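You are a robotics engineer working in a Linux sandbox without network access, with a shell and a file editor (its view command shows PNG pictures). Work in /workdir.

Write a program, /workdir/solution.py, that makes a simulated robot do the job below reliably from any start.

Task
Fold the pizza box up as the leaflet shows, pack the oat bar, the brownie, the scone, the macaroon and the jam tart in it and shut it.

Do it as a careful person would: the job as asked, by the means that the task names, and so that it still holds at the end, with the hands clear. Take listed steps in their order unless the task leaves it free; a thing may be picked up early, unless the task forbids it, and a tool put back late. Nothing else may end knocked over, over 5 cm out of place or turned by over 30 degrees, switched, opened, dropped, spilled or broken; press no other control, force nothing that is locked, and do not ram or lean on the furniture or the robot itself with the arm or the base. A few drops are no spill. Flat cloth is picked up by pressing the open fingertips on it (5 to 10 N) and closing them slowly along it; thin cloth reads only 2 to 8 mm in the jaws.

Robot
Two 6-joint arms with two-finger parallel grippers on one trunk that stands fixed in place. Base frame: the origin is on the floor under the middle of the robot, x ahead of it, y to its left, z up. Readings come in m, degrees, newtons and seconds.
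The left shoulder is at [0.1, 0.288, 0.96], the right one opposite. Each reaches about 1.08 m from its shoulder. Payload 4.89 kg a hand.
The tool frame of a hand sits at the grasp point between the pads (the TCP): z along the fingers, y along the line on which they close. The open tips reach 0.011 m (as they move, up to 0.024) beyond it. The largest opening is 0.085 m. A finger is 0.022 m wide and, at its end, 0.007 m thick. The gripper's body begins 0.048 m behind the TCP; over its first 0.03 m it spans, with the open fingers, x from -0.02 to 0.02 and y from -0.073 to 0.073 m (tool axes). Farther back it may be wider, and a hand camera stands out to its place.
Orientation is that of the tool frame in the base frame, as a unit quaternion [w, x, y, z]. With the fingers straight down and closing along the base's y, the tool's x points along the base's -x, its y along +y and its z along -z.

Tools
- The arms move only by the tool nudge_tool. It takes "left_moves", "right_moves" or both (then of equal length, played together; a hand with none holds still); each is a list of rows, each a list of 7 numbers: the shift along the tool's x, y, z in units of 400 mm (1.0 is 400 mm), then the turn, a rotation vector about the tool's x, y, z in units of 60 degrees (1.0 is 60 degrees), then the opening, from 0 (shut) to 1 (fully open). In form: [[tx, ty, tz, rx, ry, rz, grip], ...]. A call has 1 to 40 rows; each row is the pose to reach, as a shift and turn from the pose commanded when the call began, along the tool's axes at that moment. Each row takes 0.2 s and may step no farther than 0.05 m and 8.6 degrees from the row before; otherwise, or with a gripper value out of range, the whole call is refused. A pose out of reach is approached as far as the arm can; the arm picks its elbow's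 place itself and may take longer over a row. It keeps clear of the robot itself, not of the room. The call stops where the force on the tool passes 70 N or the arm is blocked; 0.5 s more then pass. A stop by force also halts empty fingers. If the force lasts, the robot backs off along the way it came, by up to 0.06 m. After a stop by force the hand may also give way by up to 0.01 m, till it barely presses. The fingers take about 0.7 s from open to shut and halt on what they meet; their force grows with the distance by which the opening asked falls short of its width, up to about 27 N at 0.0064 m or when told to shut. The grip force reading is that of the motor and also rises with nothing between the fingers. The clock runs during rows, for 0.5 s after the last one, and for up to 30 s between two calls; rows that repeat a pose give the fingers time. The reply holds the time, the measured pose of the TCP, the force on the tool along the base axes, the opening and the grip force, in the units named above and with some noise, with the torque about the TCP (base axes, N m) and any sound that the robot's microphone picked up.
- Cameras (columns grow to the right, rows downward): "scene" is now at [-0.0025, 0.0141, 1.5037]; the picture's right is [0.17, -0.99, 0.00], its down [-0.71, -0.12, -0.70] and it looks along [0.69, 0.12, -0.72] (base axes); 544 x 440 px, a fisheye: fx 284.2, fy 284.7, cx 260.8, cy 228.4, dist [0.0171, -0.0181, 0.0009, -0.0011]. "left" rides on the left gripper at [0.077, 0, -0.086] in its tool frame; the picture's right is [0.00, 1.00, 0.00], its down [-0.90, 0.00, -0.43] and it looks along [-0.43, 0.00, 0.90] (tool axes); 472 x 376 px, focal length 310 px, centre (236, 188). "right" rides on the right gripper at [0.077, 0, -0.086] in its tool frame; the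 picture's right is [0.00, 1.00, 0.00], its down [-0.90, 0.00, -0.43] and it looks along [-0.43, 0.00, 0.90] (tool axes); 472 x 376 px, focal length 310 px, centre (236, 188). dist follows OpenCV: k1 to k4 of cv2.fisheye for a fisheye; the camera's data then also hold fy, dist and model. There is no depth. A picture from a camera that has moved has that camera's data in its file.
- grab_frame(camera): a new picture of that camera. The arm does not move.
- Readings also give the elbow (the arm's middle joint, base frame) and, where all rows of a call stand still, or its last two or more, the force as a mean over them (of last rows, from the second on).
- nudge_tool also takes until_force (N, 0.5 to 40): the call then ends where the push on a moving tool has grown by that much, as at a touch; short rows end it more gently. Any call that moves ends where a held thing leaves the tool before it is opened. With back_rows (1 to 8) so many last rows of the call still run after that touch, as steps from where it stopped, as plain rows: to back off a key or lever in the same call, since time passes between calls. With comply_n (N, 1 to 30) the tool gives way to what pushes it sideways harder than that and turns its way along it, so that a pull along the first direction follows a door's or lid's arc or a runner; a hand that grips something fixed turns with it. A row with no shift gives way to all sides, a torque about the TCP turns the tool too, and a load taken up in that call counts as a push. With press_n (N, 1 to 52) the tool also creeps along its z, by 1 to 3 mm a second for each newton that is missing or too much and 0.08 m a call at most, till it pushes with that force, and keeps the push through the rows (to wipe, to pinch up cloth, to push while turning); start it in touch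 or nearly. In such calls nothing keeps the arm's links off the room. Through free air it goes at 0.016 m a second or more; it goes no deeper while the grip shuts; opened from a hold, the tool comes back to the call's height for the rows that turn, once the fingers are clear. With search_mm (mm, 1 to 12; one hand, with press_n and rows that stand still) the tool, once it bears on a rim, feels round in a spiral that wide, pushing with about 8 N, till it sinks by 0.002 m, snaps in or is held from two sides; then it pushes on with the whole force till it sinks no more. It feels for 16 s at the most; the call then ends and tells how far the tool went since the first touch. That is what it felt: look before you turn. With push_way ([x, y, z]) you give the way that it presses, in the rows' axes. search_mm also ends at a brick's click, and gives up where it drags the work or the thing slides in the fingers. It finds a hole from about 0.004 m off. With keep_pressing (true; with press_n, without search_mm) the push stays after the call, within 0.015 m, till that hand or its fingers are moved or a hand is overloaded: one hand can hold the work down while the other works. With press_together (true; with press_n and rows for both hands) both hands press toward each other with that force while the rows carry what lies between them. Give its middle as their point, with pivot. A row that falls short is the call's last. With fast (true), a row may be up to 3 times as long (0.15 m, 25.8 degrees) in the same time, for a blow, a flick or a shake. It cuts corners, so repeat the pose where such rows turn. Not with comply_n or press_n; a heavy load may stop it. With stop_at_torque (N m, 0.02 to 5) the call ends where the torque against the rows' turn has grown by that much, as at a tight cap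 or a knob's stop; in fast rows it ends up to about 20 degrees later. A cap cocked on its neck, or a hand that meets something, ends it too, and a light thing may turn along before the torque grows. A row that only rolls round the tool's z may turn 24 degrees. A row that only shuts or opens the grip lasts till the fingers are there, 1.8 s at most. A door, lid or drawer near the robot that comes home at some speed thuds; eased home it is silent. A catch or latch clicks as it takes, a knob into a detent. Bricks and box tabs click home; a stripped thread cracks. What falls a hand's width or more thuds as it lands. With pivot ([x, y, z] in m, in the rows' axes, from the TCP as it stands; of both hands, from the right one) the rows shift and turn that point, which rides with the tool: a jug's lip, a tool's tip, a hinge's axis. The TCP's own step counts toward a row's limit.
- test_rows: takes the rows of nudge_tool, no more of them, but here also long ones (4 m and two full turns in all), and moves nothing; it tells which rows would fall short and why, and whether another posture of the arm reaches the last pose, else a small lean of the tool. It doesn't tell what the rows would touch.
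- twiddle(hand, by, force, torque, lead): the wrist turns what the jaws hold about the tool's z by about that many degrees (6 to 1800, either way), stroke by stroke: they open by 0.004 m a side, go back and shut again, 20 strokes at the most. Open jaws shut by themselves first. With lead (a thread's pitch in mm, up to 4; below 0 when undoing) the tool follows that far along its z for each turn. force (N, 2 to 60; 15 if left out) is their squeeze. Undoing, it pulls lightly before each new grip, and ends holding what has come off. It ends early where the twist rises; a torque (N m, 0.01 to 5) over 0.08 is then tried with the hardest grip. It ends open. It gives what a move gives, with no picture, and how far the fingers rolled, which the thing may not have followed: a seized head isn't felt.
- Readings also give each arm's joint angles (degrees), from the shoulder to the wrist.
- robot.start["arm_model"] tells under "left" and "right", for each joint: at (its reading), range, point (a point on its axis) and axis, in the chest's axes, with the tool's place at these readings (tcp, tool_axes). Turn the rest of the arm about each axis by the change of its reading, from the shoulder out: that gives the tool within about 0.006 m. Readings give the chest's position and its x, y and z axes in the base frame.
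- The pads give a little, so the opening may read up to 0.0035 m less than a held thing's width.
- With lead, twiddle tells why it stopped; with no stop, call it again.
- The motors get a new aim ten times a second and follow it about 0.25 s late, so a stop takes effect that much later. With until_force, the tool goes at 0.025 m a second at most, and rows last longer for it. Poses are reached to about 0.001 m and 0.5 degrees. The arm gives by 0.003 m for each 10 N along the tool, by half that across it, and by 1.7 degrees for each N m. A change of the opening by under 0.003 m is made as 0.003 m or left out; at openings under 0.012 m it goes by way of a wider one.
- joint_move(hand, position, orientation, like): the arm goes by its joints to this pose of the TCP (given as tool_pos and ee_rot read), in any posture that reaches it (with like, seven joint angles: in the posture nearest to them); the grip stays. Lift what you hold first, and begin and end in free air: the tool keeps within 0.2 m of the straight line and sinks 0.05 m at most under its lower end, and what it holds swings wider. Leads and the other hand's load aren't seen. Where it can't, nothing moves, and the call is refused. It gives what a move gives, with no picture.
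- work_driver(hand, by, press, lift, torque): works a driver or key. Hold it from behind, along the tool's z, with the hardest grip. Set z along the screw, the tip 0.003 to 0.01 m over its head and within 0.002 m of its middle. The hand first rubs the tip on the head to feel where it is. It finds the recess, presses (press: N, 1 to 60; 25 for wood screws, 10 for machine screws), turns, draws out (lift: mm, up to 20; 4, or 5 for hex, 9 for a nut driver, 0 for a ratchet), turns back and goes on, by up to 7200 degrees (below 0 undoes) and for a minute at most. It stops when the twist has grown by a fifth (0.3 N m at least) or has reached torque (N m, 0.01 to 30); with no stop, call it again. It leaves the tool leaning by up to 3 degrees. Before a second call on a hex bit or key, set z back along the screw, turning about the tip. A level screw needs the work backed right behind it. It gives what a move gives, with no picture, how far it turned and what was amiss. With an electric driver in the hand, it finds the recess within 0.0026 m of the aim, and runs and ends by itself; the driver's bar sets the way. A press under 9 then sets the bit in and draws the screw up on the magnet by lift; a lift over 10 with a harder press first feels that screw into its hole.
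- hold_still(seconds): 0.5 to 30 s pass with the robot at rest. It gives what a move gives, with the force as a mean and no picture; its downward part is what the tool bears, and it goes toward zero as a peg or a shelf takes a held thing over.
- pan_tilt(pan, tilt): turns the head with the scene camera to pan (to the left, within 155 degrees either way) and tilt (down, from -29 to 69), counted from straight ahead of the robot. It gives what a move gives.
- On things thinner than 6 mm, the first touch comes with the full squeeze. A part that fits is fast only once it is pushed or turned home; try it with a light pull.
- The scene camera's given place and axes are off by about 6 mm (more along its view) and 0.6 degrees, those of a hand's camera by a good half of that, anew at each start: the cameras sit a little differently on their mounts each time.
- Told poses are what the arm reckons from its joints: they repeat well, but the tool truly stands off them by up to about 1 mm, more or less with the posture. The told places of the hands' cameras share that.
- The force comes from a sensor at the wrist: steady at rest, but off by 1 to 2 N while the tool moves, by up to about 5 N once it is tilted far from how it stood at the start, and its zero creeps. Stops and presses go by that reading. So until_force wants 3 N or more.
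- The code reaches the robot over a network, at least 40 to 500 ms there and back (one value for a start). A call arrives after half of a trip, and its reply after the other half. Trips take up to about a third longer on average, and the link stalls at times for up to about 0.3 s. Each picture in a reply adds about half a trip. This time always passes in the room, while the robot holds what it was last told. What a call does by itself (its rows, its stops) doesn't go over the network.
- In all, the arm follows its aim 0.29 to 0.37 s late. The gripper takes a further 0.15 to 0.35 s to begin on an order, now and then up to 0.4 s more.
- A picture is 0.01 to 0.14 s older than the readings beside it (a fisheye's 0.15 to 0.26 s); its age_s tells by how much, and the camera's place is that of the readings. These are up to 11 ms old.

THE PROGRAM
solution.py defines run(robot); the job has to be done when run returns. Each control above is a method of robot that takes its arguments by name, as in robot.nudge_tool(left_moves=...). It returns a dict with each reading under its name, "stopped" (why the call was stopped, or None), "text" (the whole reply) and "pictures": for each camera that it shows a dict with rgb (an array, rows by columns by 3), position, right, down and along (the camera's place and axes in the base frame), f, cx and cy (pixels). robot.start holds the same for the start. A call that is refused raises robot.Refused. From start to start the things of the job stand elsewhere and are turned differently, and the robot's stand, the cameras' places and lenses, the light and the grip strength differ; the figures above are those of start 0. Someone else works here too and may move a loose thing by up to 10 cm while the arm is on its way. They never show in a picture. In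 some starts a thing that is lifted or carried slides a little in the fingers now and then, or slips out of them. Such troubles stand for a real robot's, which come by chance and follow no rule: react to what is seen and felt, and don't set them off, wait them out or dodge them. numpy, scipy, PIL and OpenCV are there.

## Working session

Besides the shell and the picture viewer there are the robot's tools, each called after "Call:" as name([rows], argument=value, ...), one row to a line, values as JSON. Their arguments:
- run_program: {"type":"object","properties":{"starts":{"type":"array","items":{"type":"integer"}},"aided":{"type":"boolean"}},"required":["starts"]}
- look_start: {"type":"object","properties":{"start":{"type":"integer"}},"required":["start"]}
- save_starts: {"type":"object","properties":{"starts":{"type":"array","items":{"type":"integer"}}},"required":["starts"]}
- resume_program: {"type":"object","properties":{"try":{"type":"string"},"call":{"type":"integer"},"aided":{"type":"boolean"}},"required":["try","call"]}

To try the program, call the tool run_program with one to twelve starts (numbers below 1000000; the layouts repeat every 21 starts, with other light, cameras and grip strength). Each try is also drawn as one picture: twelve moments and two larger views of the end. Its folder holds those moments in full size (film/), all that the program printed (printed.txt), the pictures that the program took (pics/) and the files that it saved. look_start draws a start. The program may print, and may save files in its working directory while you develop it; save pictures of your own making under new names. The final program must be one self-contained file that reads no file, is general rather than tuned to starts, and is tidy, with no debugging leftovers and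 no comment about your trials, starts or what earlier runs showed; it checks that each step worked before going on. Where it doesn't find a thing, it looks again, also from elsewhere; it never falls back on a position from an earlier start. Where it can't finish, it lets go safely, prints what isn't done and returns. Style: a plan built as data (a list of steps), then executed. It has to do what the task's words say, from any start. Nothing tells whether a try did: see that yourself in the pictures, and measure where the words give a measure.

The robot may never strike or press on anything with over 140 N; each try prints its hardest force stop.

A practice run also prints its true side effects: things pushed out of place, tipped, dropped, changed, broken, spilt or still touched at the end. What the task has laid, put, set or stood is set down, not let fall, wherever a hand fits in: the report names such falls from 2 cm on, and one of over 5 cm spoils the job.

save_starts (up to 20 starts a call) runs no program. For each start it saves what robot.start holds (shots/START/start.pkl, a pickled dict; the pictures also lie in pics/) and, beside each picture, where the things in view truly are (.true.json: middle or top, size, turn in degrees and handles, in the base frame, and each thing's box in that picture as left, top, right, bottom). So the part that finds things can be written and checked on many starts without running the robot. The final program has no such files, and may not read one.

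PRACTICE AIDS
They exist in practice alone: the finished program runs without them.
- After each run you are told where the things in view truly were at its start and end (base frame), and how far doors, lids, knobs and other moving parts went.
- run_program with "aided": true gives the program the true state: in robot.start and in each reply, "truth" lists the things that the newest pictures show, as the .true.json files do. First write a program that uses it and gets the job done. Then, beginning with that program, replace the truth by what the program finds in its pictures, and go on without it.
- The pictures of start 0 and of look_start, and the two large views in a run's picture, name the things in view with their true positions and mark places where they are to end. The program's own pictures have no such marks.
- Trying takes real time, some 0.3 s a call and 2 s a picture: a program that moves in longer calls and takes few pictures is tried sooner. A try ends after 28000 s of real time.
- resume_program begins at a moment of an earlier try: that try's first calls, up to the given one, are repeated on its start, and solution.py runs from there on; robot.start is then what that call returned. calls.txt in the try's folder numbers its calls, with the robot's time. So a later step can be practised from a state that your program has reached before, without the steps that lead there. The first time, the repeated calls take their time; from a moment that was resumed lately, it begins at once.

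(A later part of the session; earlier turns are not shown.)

View /workdir/view/a.png

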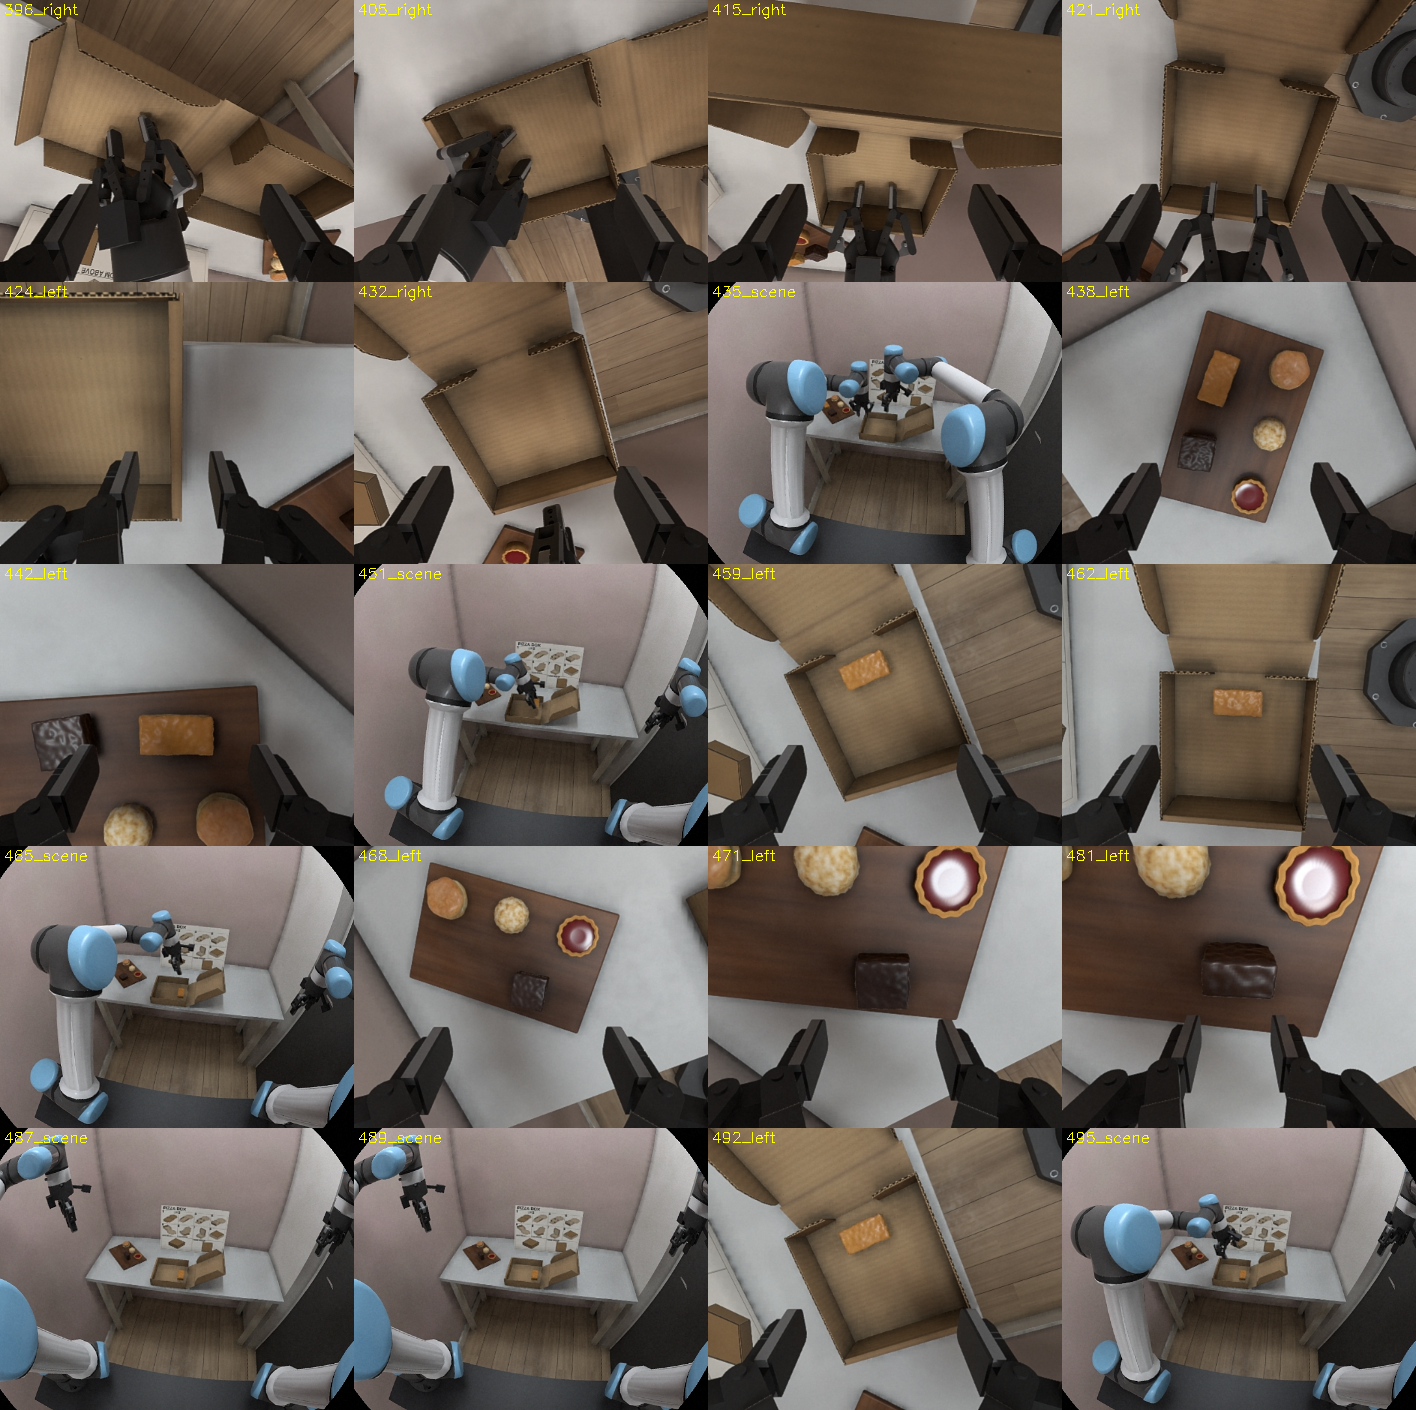

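```bash
cd /workdir; wc -l src/*.py solution.py; cat src/f_pack.py
```

```text
   353 src/a_core.py
   117 src/b_model.py
   335 src/b_sight.py
   515 src/c_motion.py
   300 src/d_fold.py
    96 src/dev.py
   296 src/e_lid.py
    21 src/exp.py
   336 src/f_pack.py
    82 src/g_plan.py
    24 src/res.py
  2303 solution.py
  4778 total


# ---------------------------------------------------------------- packing

class Kind(NamedTuple):
    size: tuple      # length, width, height
    turns: int       # it looks the same every so many degrees
    top: tuple       # the outline that shows from above: its height and size as shares, and how domed it is
    looks: tuple     # within that outline: ranges of hue, colourfulness and brightness, and the least grain
    sure: float      # the least score at which it counts as seen
    slot: tuple      # its place on the box's base
    heading: int     # how its length is turned there, so that the fingers have room beside it
    squeeze: float   # by how much the fingers shut on it: enough to hold it, too little to dent it


PASTRIES = {
    "oat bar": Kind((0.066, 0.036, 0.02), 180, (0.9, 0.97, 0), ((39, 56), (0.26, 0.48), (0.33, 1.05), 0.015), 0.42,
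                    (0.0, -0.056), 0, 0.004),
    "brownie": Kind((0.046, 0.046, 0.024), 90, (0.9, 0.925, 0), ((-25, 16), (0.018, 0.08), (0.13, 0.75), 0.018), 0.3,
                    (0.002, -0.006), 90, 0.0038),
    "scone": Kind((0.05, 0.05, 0.025), 30, (0.67, 0.99, 0.3), ((32, 44), (0.21, 0.39), (0.34, 0.95), 0.018), 0.46,
                  (-0.053, 0.003), 0, 0.0042),
    "macaroon": Kind((0.044, 0.044, 0.026), 30, (0.42, 0.98, 0.9), ((49, 85), (0.15, 0.31), (0.45, 1.1), 0.045), 0.28,
                     (0.055, 0.003), 0, 0.0031),
    "jam tart": Kind((0.049, 0.049, 0.02), 30, (0.9, 0.775, 0), ((-25, 3), (0.08, 0.45), (0.12, 1.15), 0.0), 0.3,
                     (0.0, 0.051), 90, 0.0045),
}
SHADOW = 0.6     # how much of the light is left close under the hand
BOARD = 0.01
WOOD = ((18, 30), (0.08, 0.19), (0.2, 0.6), 0.0)


class Pastry(NamedTuple):
    foot: np.ndarray
    yaw: float


def pastry_block(name, pastry):
    length, width, height = PASTRIES[name].size
    centre = pastry.foot + height / 2 * Z
    if PASTRIES[name].turns < 90:
        return Block(centre, np.eye(3), np.zeros(3), width / 2)
    return Block(centre, turn(Z, pastry.yaw), np.array([length, width, height]) / 2)


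def likeness(view, looks, light=1.0):
    """For each pixel, from 0 to 1: how well its looks keep within these ranges."""
    hue, colourful, bright, grain = looks
    low, high = np.float32([hue, *np.log(np.array([colourful, bright]) * (light, 1)), (grain * light, 1)]).T
    beyond = (view.looks - np.clip(view.looks, low, high)) / np.float32([4, 0.16, 0.2, 0.01])
    return 1 / (1 + (beyond ** 2).sum(-1))


def top_outline(kind, pastry, eye):
    """Points all over, just inside and just outside the outline that a pastry shows to an eye, seen from its foot."""
    height, size, domed = kind.top
    rays = np.array([swing(X, Y, bearing)[0] for bearing in range(3, 360, 6)])
    halves = np.array(kind.size) * size / 2 + np.array([-0.0018, 0.0018])[:, None, None]
    inside, outside = rays / np.linalg.norm(rays / halves, np.inf if kind.turns >= 90 else 2, axis=2, keepdims=True)
    rings = np.array([inside * np.resize([0.25, 0.45, 0.65, 0.8], (len(rays), 1)), inside, outside])
    facing = cv2.Rodrigues(domed * cross(Z, unit(eye - pastry.foot)))[0]
    return rings @ (facing @ turn(Z, pastry.yaw)).T + height * kind.size[2] * Z


def fit_pastry(view, kind, alike, foot):
    """The place near a guess where a pastry's outline lies on edges with its looks inside, and how well it does."""
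    best = (-1.0, Pastry(foot, 0.0))
    for pitch, reach, yaws in ((0.002, 0.01, np.arange(0, kind.turns, 6)), (0.0005, 0.002, np.arange(-4, 5))):
        guess, best = best[1], (-1.0, None)
        feet = grid(guess.foot, X, (reach, reach), pitch).reshape(-1, 3)
        for yaw in guess.yaw + (yaws if kind.turns >= 90 else np.zeros(1)):
            rings = top_outline(kind, Pastry(foot, yaw), view.place)
            core, inside, outside = (view.pixels(feet[:, None] + ring) for ring in rings)
            change = view.at(inside, view.shades) - view.at(outside, view.shades)
            step = np.linalg.norm(uniform_filter1d(change, 5, axis=1, mode="wrap"), axis=-1)
            support = step / np.hypot(step, 1) * np.sqrt(view.at(inside, alike))
            scores = 0.6 * support.mean(1) + 0.4 * uniform_filter1d(support, 12, mode="wrap").min(1)
            scores *= view.at(core, alike).mean(1) ** 0.7
            if scores.max() > best[0]:
                best = (scores.max(), Pastry(feet[scores.argmax()], yaw))
    return best


def rate_pastries(view, table, carton, board):
    """Patches of a view that look like a pastry, each with how well its outline fits; the likeliest first."""
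    pitch, top = 0.003, table.corner[2]
    points = grid(table.corner + table.R @ (table.depth / 2, table.length / 2, 0.028), table.inward,
                  (table.depth / 2 + 0.02, table.length / 2), pitch)
    pixels, seen = view.pixels(points), view.sees(points) & (np.linalg.norm(points - view.place, axis=-1) < 0.42)
    radius = np.linalg.norm(grid(np.zeros(3), X, (0.045, 0.045), pitch), axis=-1)
    core, ring = (mask / mask.sum() for mask in (np.maximum(0.027 - np.maximum(radius, 0.015), 0), abs(radius - 0.04) < 0.006))
    wood = cv2.filter2D(view.at(pixels, likeness(view, WOOD)), -1, ring)
    whole, rated = grown(seen, -6) & (table.local(points)[..., 0] < table.depth - 0.02), []
    for name, kind in PASTRIES.items():
        alike = likeness(view, kind.looks)
        scores = cv2.filter2D(view.at(pixels, alike), -1, core - 0.5 * ring) * whole
        for _ in range(3):
            k = np.unravel_index(scores.argmax(), scores.shape)
            if scores[k] < 0.2:
                break
            on_board = wood[k] > 0.4 or (np.abs((points[k] - board.centre) @ board.R) < board.half)[:2].all()
            floor = top + (CARD if carton.contains(points[k]) else BOARD * on_board)
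            ray = points[k] - view.place
            foot = view.place + ray * (floor + 0.8 * kind.size[2] - view.place[2]) / ray[2]
            score, pastry = fit_pastry(view, kind, alike, np.array([*foot[:2], floor]))
            if shows(view, name, pastry):
                rated.append((score, name, pastry))
            scores[np.linalg.norm(points - points[k], axis=-1) < 0.03] = 0
    return sorted(rated, key=lambda entry: -entry[0])


def shows(view, name, pastry):
    return view.sees(pastry.foot + top_outline(PASTRIES[name], pastry, view.place)[-1]).mean() > 0.9


def spot_pastries(cell, hand):
    """Bring the pastries' places up to date from where a hand is. Returns those that it sees."""
    view, found = cell.view(hand), {}
    for score, name, pastry in rate_pastries(view, cell.table, cell.carton, cell.fixtures["board"]):
        apart = all(np.linalg.norm(pastry.foot - other.foot) > 0.03 for other in found.values())
        if score > PASTRIES[name].sure and apart and name not in found:
            found[name] = pastry
    probe_pastries(cell, found)
    cell.pastries = {name: pastry for name, pastry in cell.pastries.items() if not shows(view, name, pastry)} | found
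    return found


def search_from(cell, place):
    """The pastries seen from a fresh viewpoint over a place."""
    for _, option, body in cell.viewpoints(HANDS, np.array([*place[:2], cell.top + 0.02]), 0.3):
        now = cell.rig.aim[option.hand]
        if np.linalg.norm(now.p - option.poses[0].p) > 0.04 or degrees_between(now.R, option.poses[0].R) > 40:
            cell.make_way(option.hand, body)
            cell.travel(option.hand, option.poses[0])
            return spot_pastries(cell, option.hand)
    return {}


def seek(cell, name):
    """Look for a pastry where it was last, then on the board, in the box and all along the table."""
    table = cell.table
    places = [cell.pastries[name].foot] * 2 if name in cell.pastries else []
    places += [cell.fixtures["board"].centre, cell.carton.centre] * 2
    places += [table.corner + table.R @ (depth, along, 0) for along in np.arange(table.length - 0.18, 0.3, -0.2)
               for depth in (0.12, 0.3)]
    for place in places:
        if name in search_from(cell, place):
            return cell.pastries[name]
    raise Failed(f"the {name} was not found")


def twist(kind, degrees):
    """A turn of a pastry, less what leaves its shape the same."""
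    return (degrees + kind.turns / 2) % kind.turns - kind.turns / 2 if kind.turns >= 90 else 0.0


def rim(name, pastry):
    """Points round a pastry at half its height, as balls of no size."""
    kind = PASTRIES[name]
    ring = top_outline(kind._replace(top=(0.5, 1, 0)), pastry, pastry.foot + Z)[1:].mean(0)
    return np.c_[pastry.foot + ring, np.zeros(len(ring))]


def room_to_walls(carton, points):
    return 0.09 - np.abs((points[:, :3] - carton.at(0, -0.003)) @ np.stack([carton.x, carton.y], 1)).max()


def packed_blocks(cell):
    return [pastry_block(name, Pastry(cell.carton.at(*place), cell.carton.yaw + yaw))
            for name, (place, yaw) in cell.packed.items()]


def free_slots(cell, name):
    """Places in the box that leave a pastry room; the nearest to its own slot first."""
    kind, carton, rated, slots = PASTRIES[name], cell.carton, [], []
    own, blocks = carton.at(*kind.slot, CARD), packed_blocks(cell)
    points = rim(name, Pastry(own, carton.yaw + kind.heading))
    for shift in grid(np.zeros(3), carton.x, (0.12, 0.12), 0.003).reshape(-1, 3):
        moved = points + (*shift, 0)
        room = room_to_walls(carton, moved) - 0.003
        room = room if room < 0 else min(room, block_gap(moved, blocks))
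        if room > 0.003:
            rated.append((min(room, 0.006) - 0.3 * np.linalg.norm(shift), own + shift))
    for _, slot in sorted(rated, key=lambda entry: -entry[0]):
        if all(np.linalg.norm(slot - other) > 0.02 for other in slots):
            slots.append(slot)
    return slots[:5]


def transfer(cell, name, pastry, slot, facing, roll, lean, ease, unwind, detour):
    """The cost and the poses of taking a pastry to a slot: above it, round it, the carry, in the slot, above that.
    On the way the wrist may ease its lean, so that the pastry is set down on one edge first."""
    kind, carton = PASTRIES[name], cell.carton
    lengthwise = roll % kind.turns
    length, width = kind.size[1::-1] if lengthwise else kind.size[:2]
    grip, slot = width / STROKE, slot + length / 2 * math.sin(math.radians(ease)) * Z
    x, y = swing(X, Y, pastry.yaw + roll)
    R = axes(leaning(x, lean), x)
    tips = -R[:, 2] * tip_depth(grip) - 0.006 * math.tan(math.radians(lean)) * x
    offset = tips * [1, 1, 0] + (0.002 + tip_reach(R, -Z, grip)) * Z
    spin = (carton.yaw + kind.heading + facing - pastry.yaw - roll + lengthwise + 180) % 360 - 180
    spin -= unwind * 360 * np.sign(spin)
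    stops = np.array([pastry.foot, pastry.foot + detour * level(slot - pastry.foot), slot])
    stops[:, 2] = slot[2] + 0.061
    carry = []
    for t in np.linspace(0, 1, 7):
        share = max(1.5 * t - 0.5, 0) if detour else t
        turned = turn(Z, spin * share) @ turn(y, -math.copysign(ease * share, lean))
        foot = np.array([np.interp(t, (0, 1 / 3 if detour else 0, 1), column) for column in stops.T])
        carry.append(Pose(foot + turned @ offset, turned @ R, grip))
    take = Pose(pastry.foot + offset, R, min(1.0, grip + 0.018 / STROKE))
    put = Pose(slot + turned @ offset, turned @ R, grip + 0.007 / STROKE)
    cost = 0.0002 * abs(lean) + 0.0005 * ease + 0.00001 * abs(spin) + 0.01 * detour + 0.00002 * lengthwise
    return cost, [take.shifted(0.08 * Z), take, *carry, put, put.shifted(0.085 * Z)]


def go_to_pastry(cell, name, slots):
    """Choose a slot and a way of taking the pastry there, and bring that hand over the pastry."""
    kind, pastry = PASTRIES[name], cell.pastries[name]
    loose = [pastry_block(other, found) for other, found in cell.pastries.items() if other != name and other not in cell.packed]
    choices = [range(0, 360, min(kind.turns, 90)), (0, -12, 12, -24, 24, -34, 34, -43, 43), (0, 12, 22), (0, 1), (0, 0.15)]
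    for slot, facing in itertools.product(slots, range(0, 180, max(kind.turns, 45))):
        with contextlib.suppress(OutOfReach):
            return cell.alone(lambda _, *choice: transfer(cell, name, pastry, *choice),
                              [[slot], (facing, facing + 180), *choices],
                              cell.carton.blocks() + packed_blocks(cell) + loose, without=["board"])
    raise OutOfReach(f"the fingers have no room to take the {name} to a free place")


def lower(rig, hand, pose, **options):
    """Let a hand gently down into a pose. Returns whether it got there, or nearly."""
    rig.move(hand, [pose.shifted(0.034 * Z)], step=0.015, **options)
    rig.move(hand, [pose], step=0.002, until_force=3.5, **options)
    note("down", rig.place(hand) - pose.p, rig.force(hand))
    return rig.place(hand)[2] < pose.p[2] + 0.01


def move_pastry(cell, name, slots):
    """Take a pastry to one of the slots, or back where it was if that goes wrong. Returns the slot."""
    rig, kind, pastry = cell.rig, PASTRIES[name], cell.pastries[name]
    hand, choice, _, _ = go_to_pastry(cell, name, slots)
    view = cell.view(hand)
    score, near = fit_pastry(view, kind, likeness(view, kind.looks, SHADOW), pastry.foot)
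    turned = twist(kind, near.yaw - pastry.yaw)
    note("pack", name, hand, choice[1:], round(score, 2), near.foot - pastry.foot, turned)
    if score < 0.9 * kind.sure or np.linalg.norm(near.foot - pastry.foot) > 0.007 or abs(turned) > 10:
        raise Failed(f"the {name} is not where it was")
    pastry = Pastry((pastry.foot + near.foot) / 2, pastry.yaw + turned / 2)
    above, take, *carry, put, _ = transfer(cell, name, pastry, *choice)[1]
    top = pastry.foot + top_outline(kind, pastry, take.p + take.R @ CAMERA_PLACE)[0]
    held_pixels = view.pixels(top + rig.aim[hand].p - take.p)

    def still_held():
        if not rig.feels_load(hand):
            view = cell.view(hand)
            seen = view.at(held_pixels[None], likeness(view, kind.looks, SHADOW)).mean()
            note("held?", seen)
            if seen < 0.35:
                raise Slipped(f"the {name} is not between the fingers")

    def set_down(pose):
        if not lower(rig, hand, pose, check=still_held):
            raise Failed(f"something is in the way of the {name}")
        rig.grip(hand, pose.grip, dwell=2)
        rig.shift(hand, 0.09 * Z, step=0.02)

    rig.move(hand, [above])
    if not lower(rig, hand, take):
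        raise Failed(f"the fingers came down on the {name}")
    rig.grip(hand, carry[0].grip - kind.squeeze / STROKE, dwell=4)
    rig.trail[hand].clear()
    try:
        rig.move(hand, carry[:1], step=0.02, check=still_held)
        still_held()
        rig.move(hand, carry[1:], step=0.02, check=still_held)
        cell.glance("scene")
        probe(cell, hand)
        still_held()
        set_down(put)
    except Slipped:
        raise
    except Failed:
        way_back = [pose for pose in reversed(rig.trail[hand]) if pose.p[2] > carry[0].p[2] - 0.005]
        rig.move(hand, way_back, step=0.02, check=still_held)
        set_down(take)
        raise
    finally:
        rig.trail[hand].clear()
        cell.pastries[name] = Pastry(np.array([*rig.place(hand)[:2], cell.top]), 0.0)
    return choice[0]


def lies_in_box(cell, name, pastry):
    return room_to_walls(cell.carton, rim(name, pastry)) > -0.005


def stretch(place):
    return min(np.linalg.norm(place - shoulder) for shoulder in SHOULDER.values())


def pack(cell, name):
    """Set a pastry down in a free place in the box, by way of a nearer place on the board if it lies too far for that.
    One that comes to lie elsewhere in the box is put right once, if it can be."""
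    cell.packed.pop(name, None)
    head_view(cell, cell.carton.centre)
    pastry, slots = seek(cell, name), free_slots(cell, name)
    source = pastry.foot
    for attempt in range(3):
        inside = lies_in_box(cell, name, pastry)
        if inside and (attempt > 1 or slots and np.linalg.norm(pastry.foot - slots[0]) < 0.007):
            break
        try:
            slots = [move_pastry(cell, name, slots)]
        except OutOfReach:
            if inside:
                break
            nearer = [place for place in cell.vacated if stretch(place) < stretch(pastry.foot) - 0.03]
            move_pastry(cell, name, sorted(nearer, key=stretch))
        cell.look()
        pastry = seek(cell, name)
    if not lies_in_box(cell, name, pastry):
        raise Failed(f"the {name} does not come to lie in the box")
    carton = cell.carton
    if source[2] > cell.top + CARD + 0.002:
        cell.vacated.append(source)
    cell.packed[name] = (np.stack([carton.x, carton.y, Z]) @ (pastry.foot - carton.centre), pastry.yaw - carton.yaw)


def count_pastries(cell):
    """See each pastry in the box, and pack again any that is not."""
    missing = list(PASTRIES)
    for _ in range(3):
        found = search_from(cell, cell.carton.centre) if missing else {}
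        missing = [name for name in missing if name not in found or not lies_in_box(cell, name, found[name])]
    for name in missing:
        pack(cell, name)
```

```bash
cd /workdir; cat runs/058_start439/printed.txt | tail -30; ls runs/058_start439/pics | tail -60
```

```text
pack the brownie: the brownie is not between the fingers
pack the brownie: the brownie was not found
pack the brownie: the brownie was not found
pack the brownie: the brownie was not found
pack the brownie: the brownie was not found
Not done: pack the brownie; pack the scone; pack the macaroon; pack the jam tart; see that all five are in the box; shut the lid; take the hands away
647_right.json
647_right.png
650_scene.json
650_scene.png
653_left.json
653_left.png
657_left.json
657_left.png
660_left.json
660_left.png
663_left.json
663_left.png
666_left.json
666_left.png
669_left.json
669_left.png
672_left.json
672_left.png
675_left.json
675_left.png
678_left.json
678_left.png
681_left.json
681_left.png
684_left.json
684_left.png
687_right.json
687_right.png
692_scene.json
692_scene.png
694_scene.json
694_scene.png
697_right.json
697_right.png
700_scene.json
700_scene.png
703_left.json
703_left.png
706_right.json
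706_right.png
709_left.json
709_left.png
713_right.json
713_right.png
717_left.json
717_left.png
721_left.json
721_left.png
724_left.json
724_left.png
727_left.json
727_left.png
730_right.json
730_right.png
734_left.json
734_left.png
737_left.json
737_left.png
741_left.json
741_left.png
```

```bash
cd /workdir; cat src/a_core.py src/b_model.py
```

```text
"""Fold a pizza box from its blank, pack five pastries in it and shut it.

PLAN, at the end, lists the steps; run carries them out. The carton is tracked with a model of its panels that is
fitted to the pictures. Each stroke is chosen from many ways of doing it, by the room that it leaves the arms, and
is checked by force, grip width, sound or sight. After a failed step the robot backs out, looks and tries again.
"""
import contextlib
import functools
import itertools
import math
from typing import NamedTuple

import cv2
import numpy as np
from scipy.ndimage import uniform_filter1d
from scipy.spatial.transform import Rotation

X, Y, Z = np.eye(3)
HANDS = ("left", "right")
OTHER = {"left": "right", "right": "left"}
TABLE_HEIGHT = 0.74     # of a usual table; the first guess for looking and feeling
TABLE_LENGTH = 1.18     # of a usual table; how far it is taken to go on where an arm hides its end


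class Failed(Exception):
    """A step did not do what it should."""


class Blocked(Failed):
    """An arm met something, or would have."""


class NoWay(Failed):
    """No route was found that keeps clear of everything."""


class OutOfReach(Failed):
    """No way was found to do a stroke."""


class Slipped(Failed):
    """What was carried has left the fingers."""


# ---------------------------------------------------------------- geometry

def unit(v):
    v = np.asarray(v, float)
    return v / math.sqrt(v @ v)


def cross(a, b):
    return np.array([a[1] * b[2] - a[2] * b[1], a[2] * b[0] - a[0] * b[2], a[0] * b[1] - a[1] * b[0]])


def level(v):
    return unit([v[0], v[1], 0.0])


def turn(axis, degrees):
    return cv2.Rodrigues(unit(axis) * math.radians(degrees))[0]


def swing(u, w, degrees):
    """The pair u, w turned so that u goes toward w."""
    c, s = math.cos(math.radians(degrees)), math.sin(math.radians(degrees))
    return u * c + w * s, w * c - u * s


def axes(z, x):
    """Tool axes with the fingers along z and the camera as near to the side x as can be."""
    z = unit(z)
    x = unit(x - z * (x @ z))
    return np.stack([x, cross(z, x), z], 1)


def leaning(toward, degrees):
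    """Direction of the fingers when the wrist leans from the upright toward a side."""
    return -swing(Z, toward, degrees)[0]


def degrees_between(A, B):
    return math.degrees(Rotation.from_matrix(A.T @ B).magnitude())


class Pose(NamedTuple):
    p: np.ndarray
    R: np.ndarray
    grip: float = 0.0

    def shifted(self, by):
        return Pose(self.p + by, self.R, self.grip)

    def opened(self, grip):
        return Pose(self.p, self.R, grip)


class Block(NamedTuple):
    centre: np.ndarray
    R: np.ndarray
    half: np.ndarray
    rounding: float = 0.0


# ---------------------------------------------------------------- the arms' shape

SHOULDER = {"left": np.array([0.06, 0.42, 0.96]), "right": np.array([0.06, -0.42, 0.96])}
MIRROR = {"left": -1.0, "right": 1.0}
UPPER_ARM, FOREARM, STROKE = 0.425, 0.392, 0.085
ROLL_LIMIT = 168
FINGER_BALLS = 8


def tip_depth(grip):
    return 0.024 - 0.013 * grip ** 2.6


def tip_corners(R, grip=0.0):
    """Corners of the fingertips, seen from the TCP."""
    inner = STROKE / 2 * grip
    ys = (-inner - 0.007, -inner, inner, inner + 0.007)
    return np.array([[x, y, tip_depth(grip)] for x in (-0.011, 0.011) for y in ys]) @ R.T


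def tip_reach(R, way, grip=0.0):
    return float((tip_corners(R, grip) @ way).max())


def arm_joints(hand, p, z):
    """Places of the arm's joints and the wrist's axis for a tool at p along z; None if out of reach."""
    s = MIRROR[hand]
    flange = p - 0.242 * z
    out = flange - SHOULDER[hand]
    spread = math.hypot(out[0], out[1])
    if spread < 0.22:
        return None
    ahead, side = swing(X, Y, math.degrees(math.atan2(out[1], out[0]) - s * math.asin(0.134 / spread)))
    axis = cross(z, side)
    if axis @ axis < 0.1:
        return None
    axis = unit(axis)
    wrist = flange - 0.1 * axis
    forearm_end = wrist - s * 0.127 * side
    far, high = (forearm_end - SHOULDER[hand]) @ ahead, forearm_end[2] - SHOULDER[hand][2]
    bend = (far * far + high * high - UPPER_ARM ** 2 - FOREARM ** 2) / (2 * UPPER_ARM * FOREARM)
    if not -0.925 < bend < 0.965:
        return None
    pitch = math.atan2(far, high) - math.atan2(FOREARM * math.sqrt(1 - bend * bend), UPPER_ARM + FOREARM * bend)
    shoulder = SHOULDER[hand] + s * 0.138 * side
    elbow = shoulder + UPPER_ARM * (math.sin(pitch) * ahead + math.cos(pitch) * Z)
    return np.array([shoulder, elbow, elbow - s * 0.131 * side, forearm_end, wrist, flange]), axis


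def roll_of(hand, pose):
    """Angle of the last joint; None if the pose is out of reach."""
    arm = arm_joints(hand, pose.p, pose.R[:, 2])
    if arm is None:
        return None
    x, z = pose.R[:, 0], pose.R[:, 2]
    return math.degrees(math.atan2(x @ cross(arm[1], z), -x @ arm[1]))


def rolled_pose(hand, p, z, roll, grip):
    arm = arm_joints(hand, p, z)
    return arm and Pose(p, axes(z, swing(-arm[1], cross(arm[1], z), roll)[0]), grip)


def hand_balls(grip):
    """Balls (x, y, z, radius) that cover the gripper, in tool axes; the fingers' ends come first."""
    w, t = STROKE / 2 * grip, tip_depth(grip)
    fingers, links = [], []
    for s in (-1, 1):
        knuckle = np.array([0, s * (w + 0.017), t - 0.051])
        crank = np.array([0, s * (0.055 + 0.007 * grip), -0.064 - 0.024 * grip])
        fingers += [(x, s * (w + 0.0035), t - 0.004, 0.005) for x in (-0.007, 0.007)]
        fingers += [(0, s * (w + 0.005), t - 0.016, 0.011), (0, s * (w + 0.008), t - 0.033, 0.012)]
        links += [(*knuckle, 0.018), (*((knuckle + crank) / 2 + s * 0.004 * Y), 0.016), (*crank, 0.014),
                  (0, s * 0.022, -0.083, 0.026)]
    body = [(0, 0, -0.068, 0.028), (0.077, 0, -0.086, 0.021), (0.052, 0, -0.1, 0.013), (-0.042, 0, -0.088, 0.025)]
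    body += [(0, 0, z, 0.041) for z in (-0.115, -0.15, -0.185, -0.22)]
    return np.array(fingers + links + body)


def link_balls():
    """Each ball of the arm as a mix of its joints' places, and the balls' radii."""
    mix, radii, joint = [], [], np.eye(6)
    for k, (count, radius) in enumerate(((7, 0.06), (2, 0.062), (9, 0.045), (4, 0.045), (3, 0.045))):
        mix += [joint[k] * (1 - t) + joint[k + 1] * t for t in np.linspace(0, 1, count)]
        radii += [radius] * count
    caps = [1.2 * joint[4] - 0.2 * joint[5], 1.12 * joint[3] - 0.12 * joint[4]]
    return np.array(mix + caps), np.array(radii + [0.043, 0.045])


LINK_MIX, LINK_RADII = link_balls()


def balls(hand, pose):
    """Balls that cover the gripper and the arm; None if the pose is out of reach."""
    arm = arm_joints(hand, pose.p, pose.R[:, 2])
    if arm is None:
        return None
    gripper = hand_balls(pose.grip)
    gripper[:, :3] = pose.p + gripper[:, :3] @ pose.R.T
    return np.vstack([gripper, np.c_[LINK_MIX @ arm[0], LINK_RADII]])


def ball_gap(A, B):
    square = (A[:, :3] ** 2).sum(1)[:, None] + (B[:, :3] ** 2).sum(1) - 2 * A[:, :3] @ B[:, :3].T
    a, b = (radii + 0.004 * (radii > 0.042) for radii in (A[:, 3], B[:, 3]))
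    return float((np.sqrt(np.maximum(square, 0)) - a[:, None] - b).min())


def block_gap(A, blocks):
    if not blocks:
        return 1.0
    centre, R, half, rounding = (np.array(part) for part in zip(*blocks))
    out = np.abs((A[None, :, :3] - centre[:, None]) @ R) - half[:, None]
    distance = np.linalg.norm(np.maximum(out, 0), axis=2) + np.minimum(out.max(2), 0)
    return float((distance - rounding[:, None] - A[:, 3]).min())


# ---------------------------------------------------------------- driving the robot

class Rig:
    """Turns poses in the base frame into the robot's relative rows and keeps the last readings."""

    def __init__(self, robot):
        self.robot = robot
        self.reading = robot.start
        self.offset = {hand: np.zeros(3) for hand in HANDS}
        self.aim = {hand: self.measured(hand, min(1.0, self.width(hand) / STROKE)) for hand in HANDS}
        self.trail = {hand: [] for hand in HANDS}
        self.clicks = 0

    def measured(self, hand, grip=0.0):
        w, x, y, z = self.reading[hand + "_ee_rot"]
        return Pose(self.place(hand), Rotation.from_quat([x, y, z, w]).as_matrix(), grip)

    def place(self, hand):
        return np.array(self.reading[hand + "_tool_pos"], float) + self.offset[hand]

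    def correct(self, hand, offset):
        """Note by how much a tool stands off the place that its arm tells."""
        self.aim[hand] = self.aim[hand].shifted(offset - self.offset[hand])
        self.offset[hand] = offset

    def force(self, hand):
        return np.array(self.reading[hand + "_force"], float)

    def width(self, hand):
        return self.reading[hand + "_gripper_width"]

    def tip_height(self, hand):
        now = self.measured(hand)
        return now.p[2] - tip_reach(now.R, -Z, self.aim[hand].grip)

    def settle(self, hand):
        """In free air: take over the measured pose if stops or presses have shifted the commanded one."""
        aim = self.aim[hand]
        now = self.measured(hand, aim.grip)
        if np.linalg.norm(now.p - aim.p) > 0.0012 or degrees_between(now.R, aim.R) > 0.7:
            self.aim[hand] = now

    def take(self, reply):
        self.reading = reply
        self.clicks += sum(line.count("click") for line in reply["text"].splitlines() if line.startswith("heard"))

    def rows(self, hand, poses):
        origin = self.aim[hand]
        return [[*(origin.R.T @ (p - origin.p) / 0.4).tolist(),
                 *(Rotation.from_matrix(origin.R.T @ R).as_rotvec(degrees=True) / 60).tolist(), float(grip)]
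                for p, R, grip in poses]

    def move_both(self, ways):
        """Take both hands, in step, through poses that lie close together."""
        self.take(self.robot.nudge_tool(**{hand + "_moves": self.rows(hand, poses) for hand, poses in ways.items()}))
        for hand, poses in ways.items():
            self.aim[hand] = self.measured(hand, poses[-1].grip) if self.reading["stopped"] else poses[-1]
            self.trail[hand] += poses
        if self.reading["stopped"]:
            raise Failed(f"the hands were stopped: {self.reading['stopped']}")

    def move(self, hand, poses, step=0.04, dwell=0, check=None, **options):
        """Go through the poses in straight lines. Returns whether a touch that was asked for ended it.
        With check, the grip stays as it is, and check is called whenever the load seems to have left it."""
        rows, last = [], self.aim[hand]
        for pose in poses:
            twist = Rotation.from_matrix(last.R.T @ pose.R).as_rotvec()
            count = max(1, math.ceil(np.linalg.norm(pose.p - last.p) / step - 1e-6),
                        math.ceil(math.degrees(np.linalg.norm(twist)) / 8.2))
            grip = self.aim[hand].grip if check else pose.grip
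            rows += [Pose(last.p + (pose.p - last.p) * t, last.R @ cv2.Rodrigues(twist * t)[0], grip)
                     for t in np.arange(1, count + 1) / count]
            last = pose
        rows += rows[-1:] * dwell
        for first in range(0, len(rows), 40):
            part = rows[first:first + 40]
            self.take(self.robot.nudge_tool(**{hand + "_moves": self.rows(hand, part)}, **options))
            why = self.reading["stopped"] or ("out of reach" in self.reading["text"] and "out of reach")
            if not why:
                self.aim[hand] = part[-1]
                self.trail[hand] += part
                continue
            reached = min(range(len(part)), key=lambda k: np.linalg.norm(part[k].p - self.place(hand)))
            self.aim[hand] = now = self.measured(hand, part[reached].grip)
            self.trail[hand] += part[:reached]
            if "left the tool" in why:
                if check:
                    check()
                return self.move(hand, rows[first + reached:], step, check=check, **options)
            if "limit" in why:
                self.aim[OTHER[hand]] = self.measured(OTHER[hand], self.aim[OTHER[hand]].grip)
            if "blocked" in why or "reach" in why:
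                raise Blocked(f"the {hand} hand was stopped: {why}")
            if "until_force" in options and "limit" not in why:
                self.aim[hand] = Pose(now.p, part[-1].R, now.grip)
                return True
            raise Failed(f"the {hand} hand was stopped: {why}")
        return False

    def shift(self, hand, by, **options):
        return self.move(hand, [self.aim[hand].shifted(by)], **options)

    def grip(self, hand, opening, **options):
        self.move(hand, [self.aim[hand].opened(opening)], **options)

    def feels_load(self, hand):
        """Whether the fingers press on something."""
        for _ in range(3):
            self.wait(0.5)
            say("grip force", self.reading[hand + "_finger_force"])
            if self.reading[hand + "_finger_force"] > 0.6:
                return True
        return False

    def press(self, hand, newtons, rows=8, **options):
        push_way = (self.aim[hand].R.T @ -Z).tolist()
        self.move(hand, [self.aim[hand]] * rows, press_n=newtons, push_way=push_way, **options)

    def wait(self, seconds):
        self.take(self.robot.hold_still(seconds=seconds))

    def picture(self, camera):
        """A picture taken once arm and head have come to rest."""
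        self.wait(0.6)
        return self.robot.grab_frame(camera=camera)["pictures"][camera]

    def back_out(self, hand, height):
        """Go back along the way the hand came until it is at this height."""
        if self.aim[hand].p[2] < height:
            way = list(itertools.takewhile(lambda pose: pose.p[2] < height, reversed(self.trail[hand])))
            self.move(hand, way[:120], step=0.02)
            self.shift(hand, max(height - self.aim[hand].p[2], 0) * Z, step=0.02)

# ---------------------------------------------------------------- the carton

CARD = 0.003
KEEPS = 0.59     # the share of a fold that stays once the card has sprung back


class Panel(NamedTuple):
    parent: str
    crease: tuple      # middle of the crease on the flat blank
    outward: tuple
    outline: tuple     # corners as (along the crease, away from it)

    @property
    def length(self):
        return max(out for _, out in self.outline)


def both_ends(*half):
    return tuple(half) + tuple((-along, out) for along, out in reversed(half))


def carton_panels():
    """The blank: x leads away from the robot, y toward the front wall. Along a crease is outward turned left."""
    panels = {
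        "base": Panel("", (0, -0.0965), (0, 1), both_ends((0.0915, 0), (0.0915, 0.193))),
        "front wall": Panel("base", (0, 0.0965), (0, 1), both_ends((0.0925, 0), (0.0925, 0.05))),
        "wall top": Panel("front wall", (0, 0.1465), (0, 1), both_ends((0.088, 0), (0.088, 0.007))),
        "inner wall": Panel("wall top", (0, 0.1535), (0, 1), both_ends((0.088, 0), (0.085, 0.047))),
        "back wall": Panel("", (0, -0.0965), (0, -1), both_ends((0.0925, 0), (0.0925, 0.05))),
        "lid": Panel("back wall", (0, -0.1465), (0, -1), both_ends((0.087, 0), (0.087, 0.183))),
        "flap": Panel("lid", (0, -0.3295), (0, -1), both_ends((0.081, 0), (0.069, 0.041))),
    }
    wing = ((-0.084, 0), (-0.0685, 0.0413), (0.038, 0.0413), (0.066, 0.027), (0.079, 0.014), (0.085, 0))
    for name, s in (("near", -1), ("far", 1)):
        side = f"{name} side"
        panels[side] = Panel("base", (s * 0.0915, 0), (s, 0), both_ends((0.093, 0), (0.093, 0.05)))
        panels[f"{name} wing"] = Panel("lid", (s * 0.087, -0.238), (s, 0), tuple((s * a, b) for a, b in wing))
        for end, e, length in (("front", 1, 0.059), ("back", -1, 0.058)):
            ear = ((-0.0225, 0), (-0.0225, length), (0.0125, length), (0.0225, length - 0.019), (0.0225, 0))
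            panels[f"{name} {end} ear"] = Panel(side, (s * 0.117, e * 0.093), (0, e),
                                                tuple((-s * e * a, b) for a, b in ear))
    return panels


PANELS = carton_panels()


class Carton:
    """Where the carton lies and how far each crease is folded."""

    def __init__(self, centre, yaw, angles=None):
        self.centre, self.yaw = np.array(centre, float), yaw
        self.angles = {**dict.fromkeys(PANELS, 0.0), **(angles or {})}
        self.x, self.y = swing(X, Y, yaw)
        self.frames = {}

    def at(self, x, y, z=0.0):
        return self.centre + x * self.x + y * self.y + z * Z

    def contains(self, point):
        return max(abs((point - self.centre) @ self.x), abs((point - self.centre) @ self.y)) < 0.092

    def folded(self, angles):
        return Carton(self.centre, self.yaw, {**self.angles, **angles})

    def placed(self, centre, yaw):
        return Carton(centre, yaw, self.angles)

    def frame(self, name):
        """Rotation and shift that take points of the flat blank to where this panel has them."""
        if not name:
            return np.stack([self.x, self.y, Z], 1), self.at(0, 0, CARD / 2)
        if name not in self.frames:
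            panel = PANELS[name]
            R, t = self.frame(panel.parent)
            fold = turn(cross((*panel.outward, 0), Z), self.angles[name])
            pivot = np.array([*panel.crease, 0])
            self.frames[name] = R @ fold, t + R @ (pivot - fold @ pivot)
        return self.frames[name]

    def crease(self, name, along=0.0):
        """A point on a crease, the way its panel points while unfolded, and the way it folds."""
        panel = PANELS[name]
        R, t = self.frame(panel.parent)
        out, inner = R @ (*panel.outward, 0), R[:, 2]
        return t + R @ (*panel.crease, 0) + along * cross(inner, out), out, inner

    def plate(self, name):
        """The middle of a panel's crease and its axes: along the crease, away from it, to its inner face."""
        point, out, inner = self.crease(name)
        away, face = swing(out, inner, self.angles[name])
        return point, cross(inner, out), away, face

    def corners(self, name):
        point, along, away, _ = self.plate(name)
        return point + np.array(PANELS[name].outline) @ [along, away]

    def blocks(self, without=()):
        """The panels that stand off the table."""
        found = []
        for name, panel in PANELS.items():
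            point, along, away, face = self.plate(name)
            middle = point + away * panel.length / 2
            if name not in without and middle[2] > self.centre[2] + CARD:
                half = (max(abs(a) for a, _ in panel.outline), panel.length / 2, CARD / 2)
                found.append(Block(middle, np.stack([along, away, face], 1), np.array(half)))
        return found


def either(name, *angles):
    return [{name: angle} for angle in angles]


def with_children(name):
    return [name] + [n for child, panel in PANELS.items() if panel.parent == name for n in with_children(child)]
```

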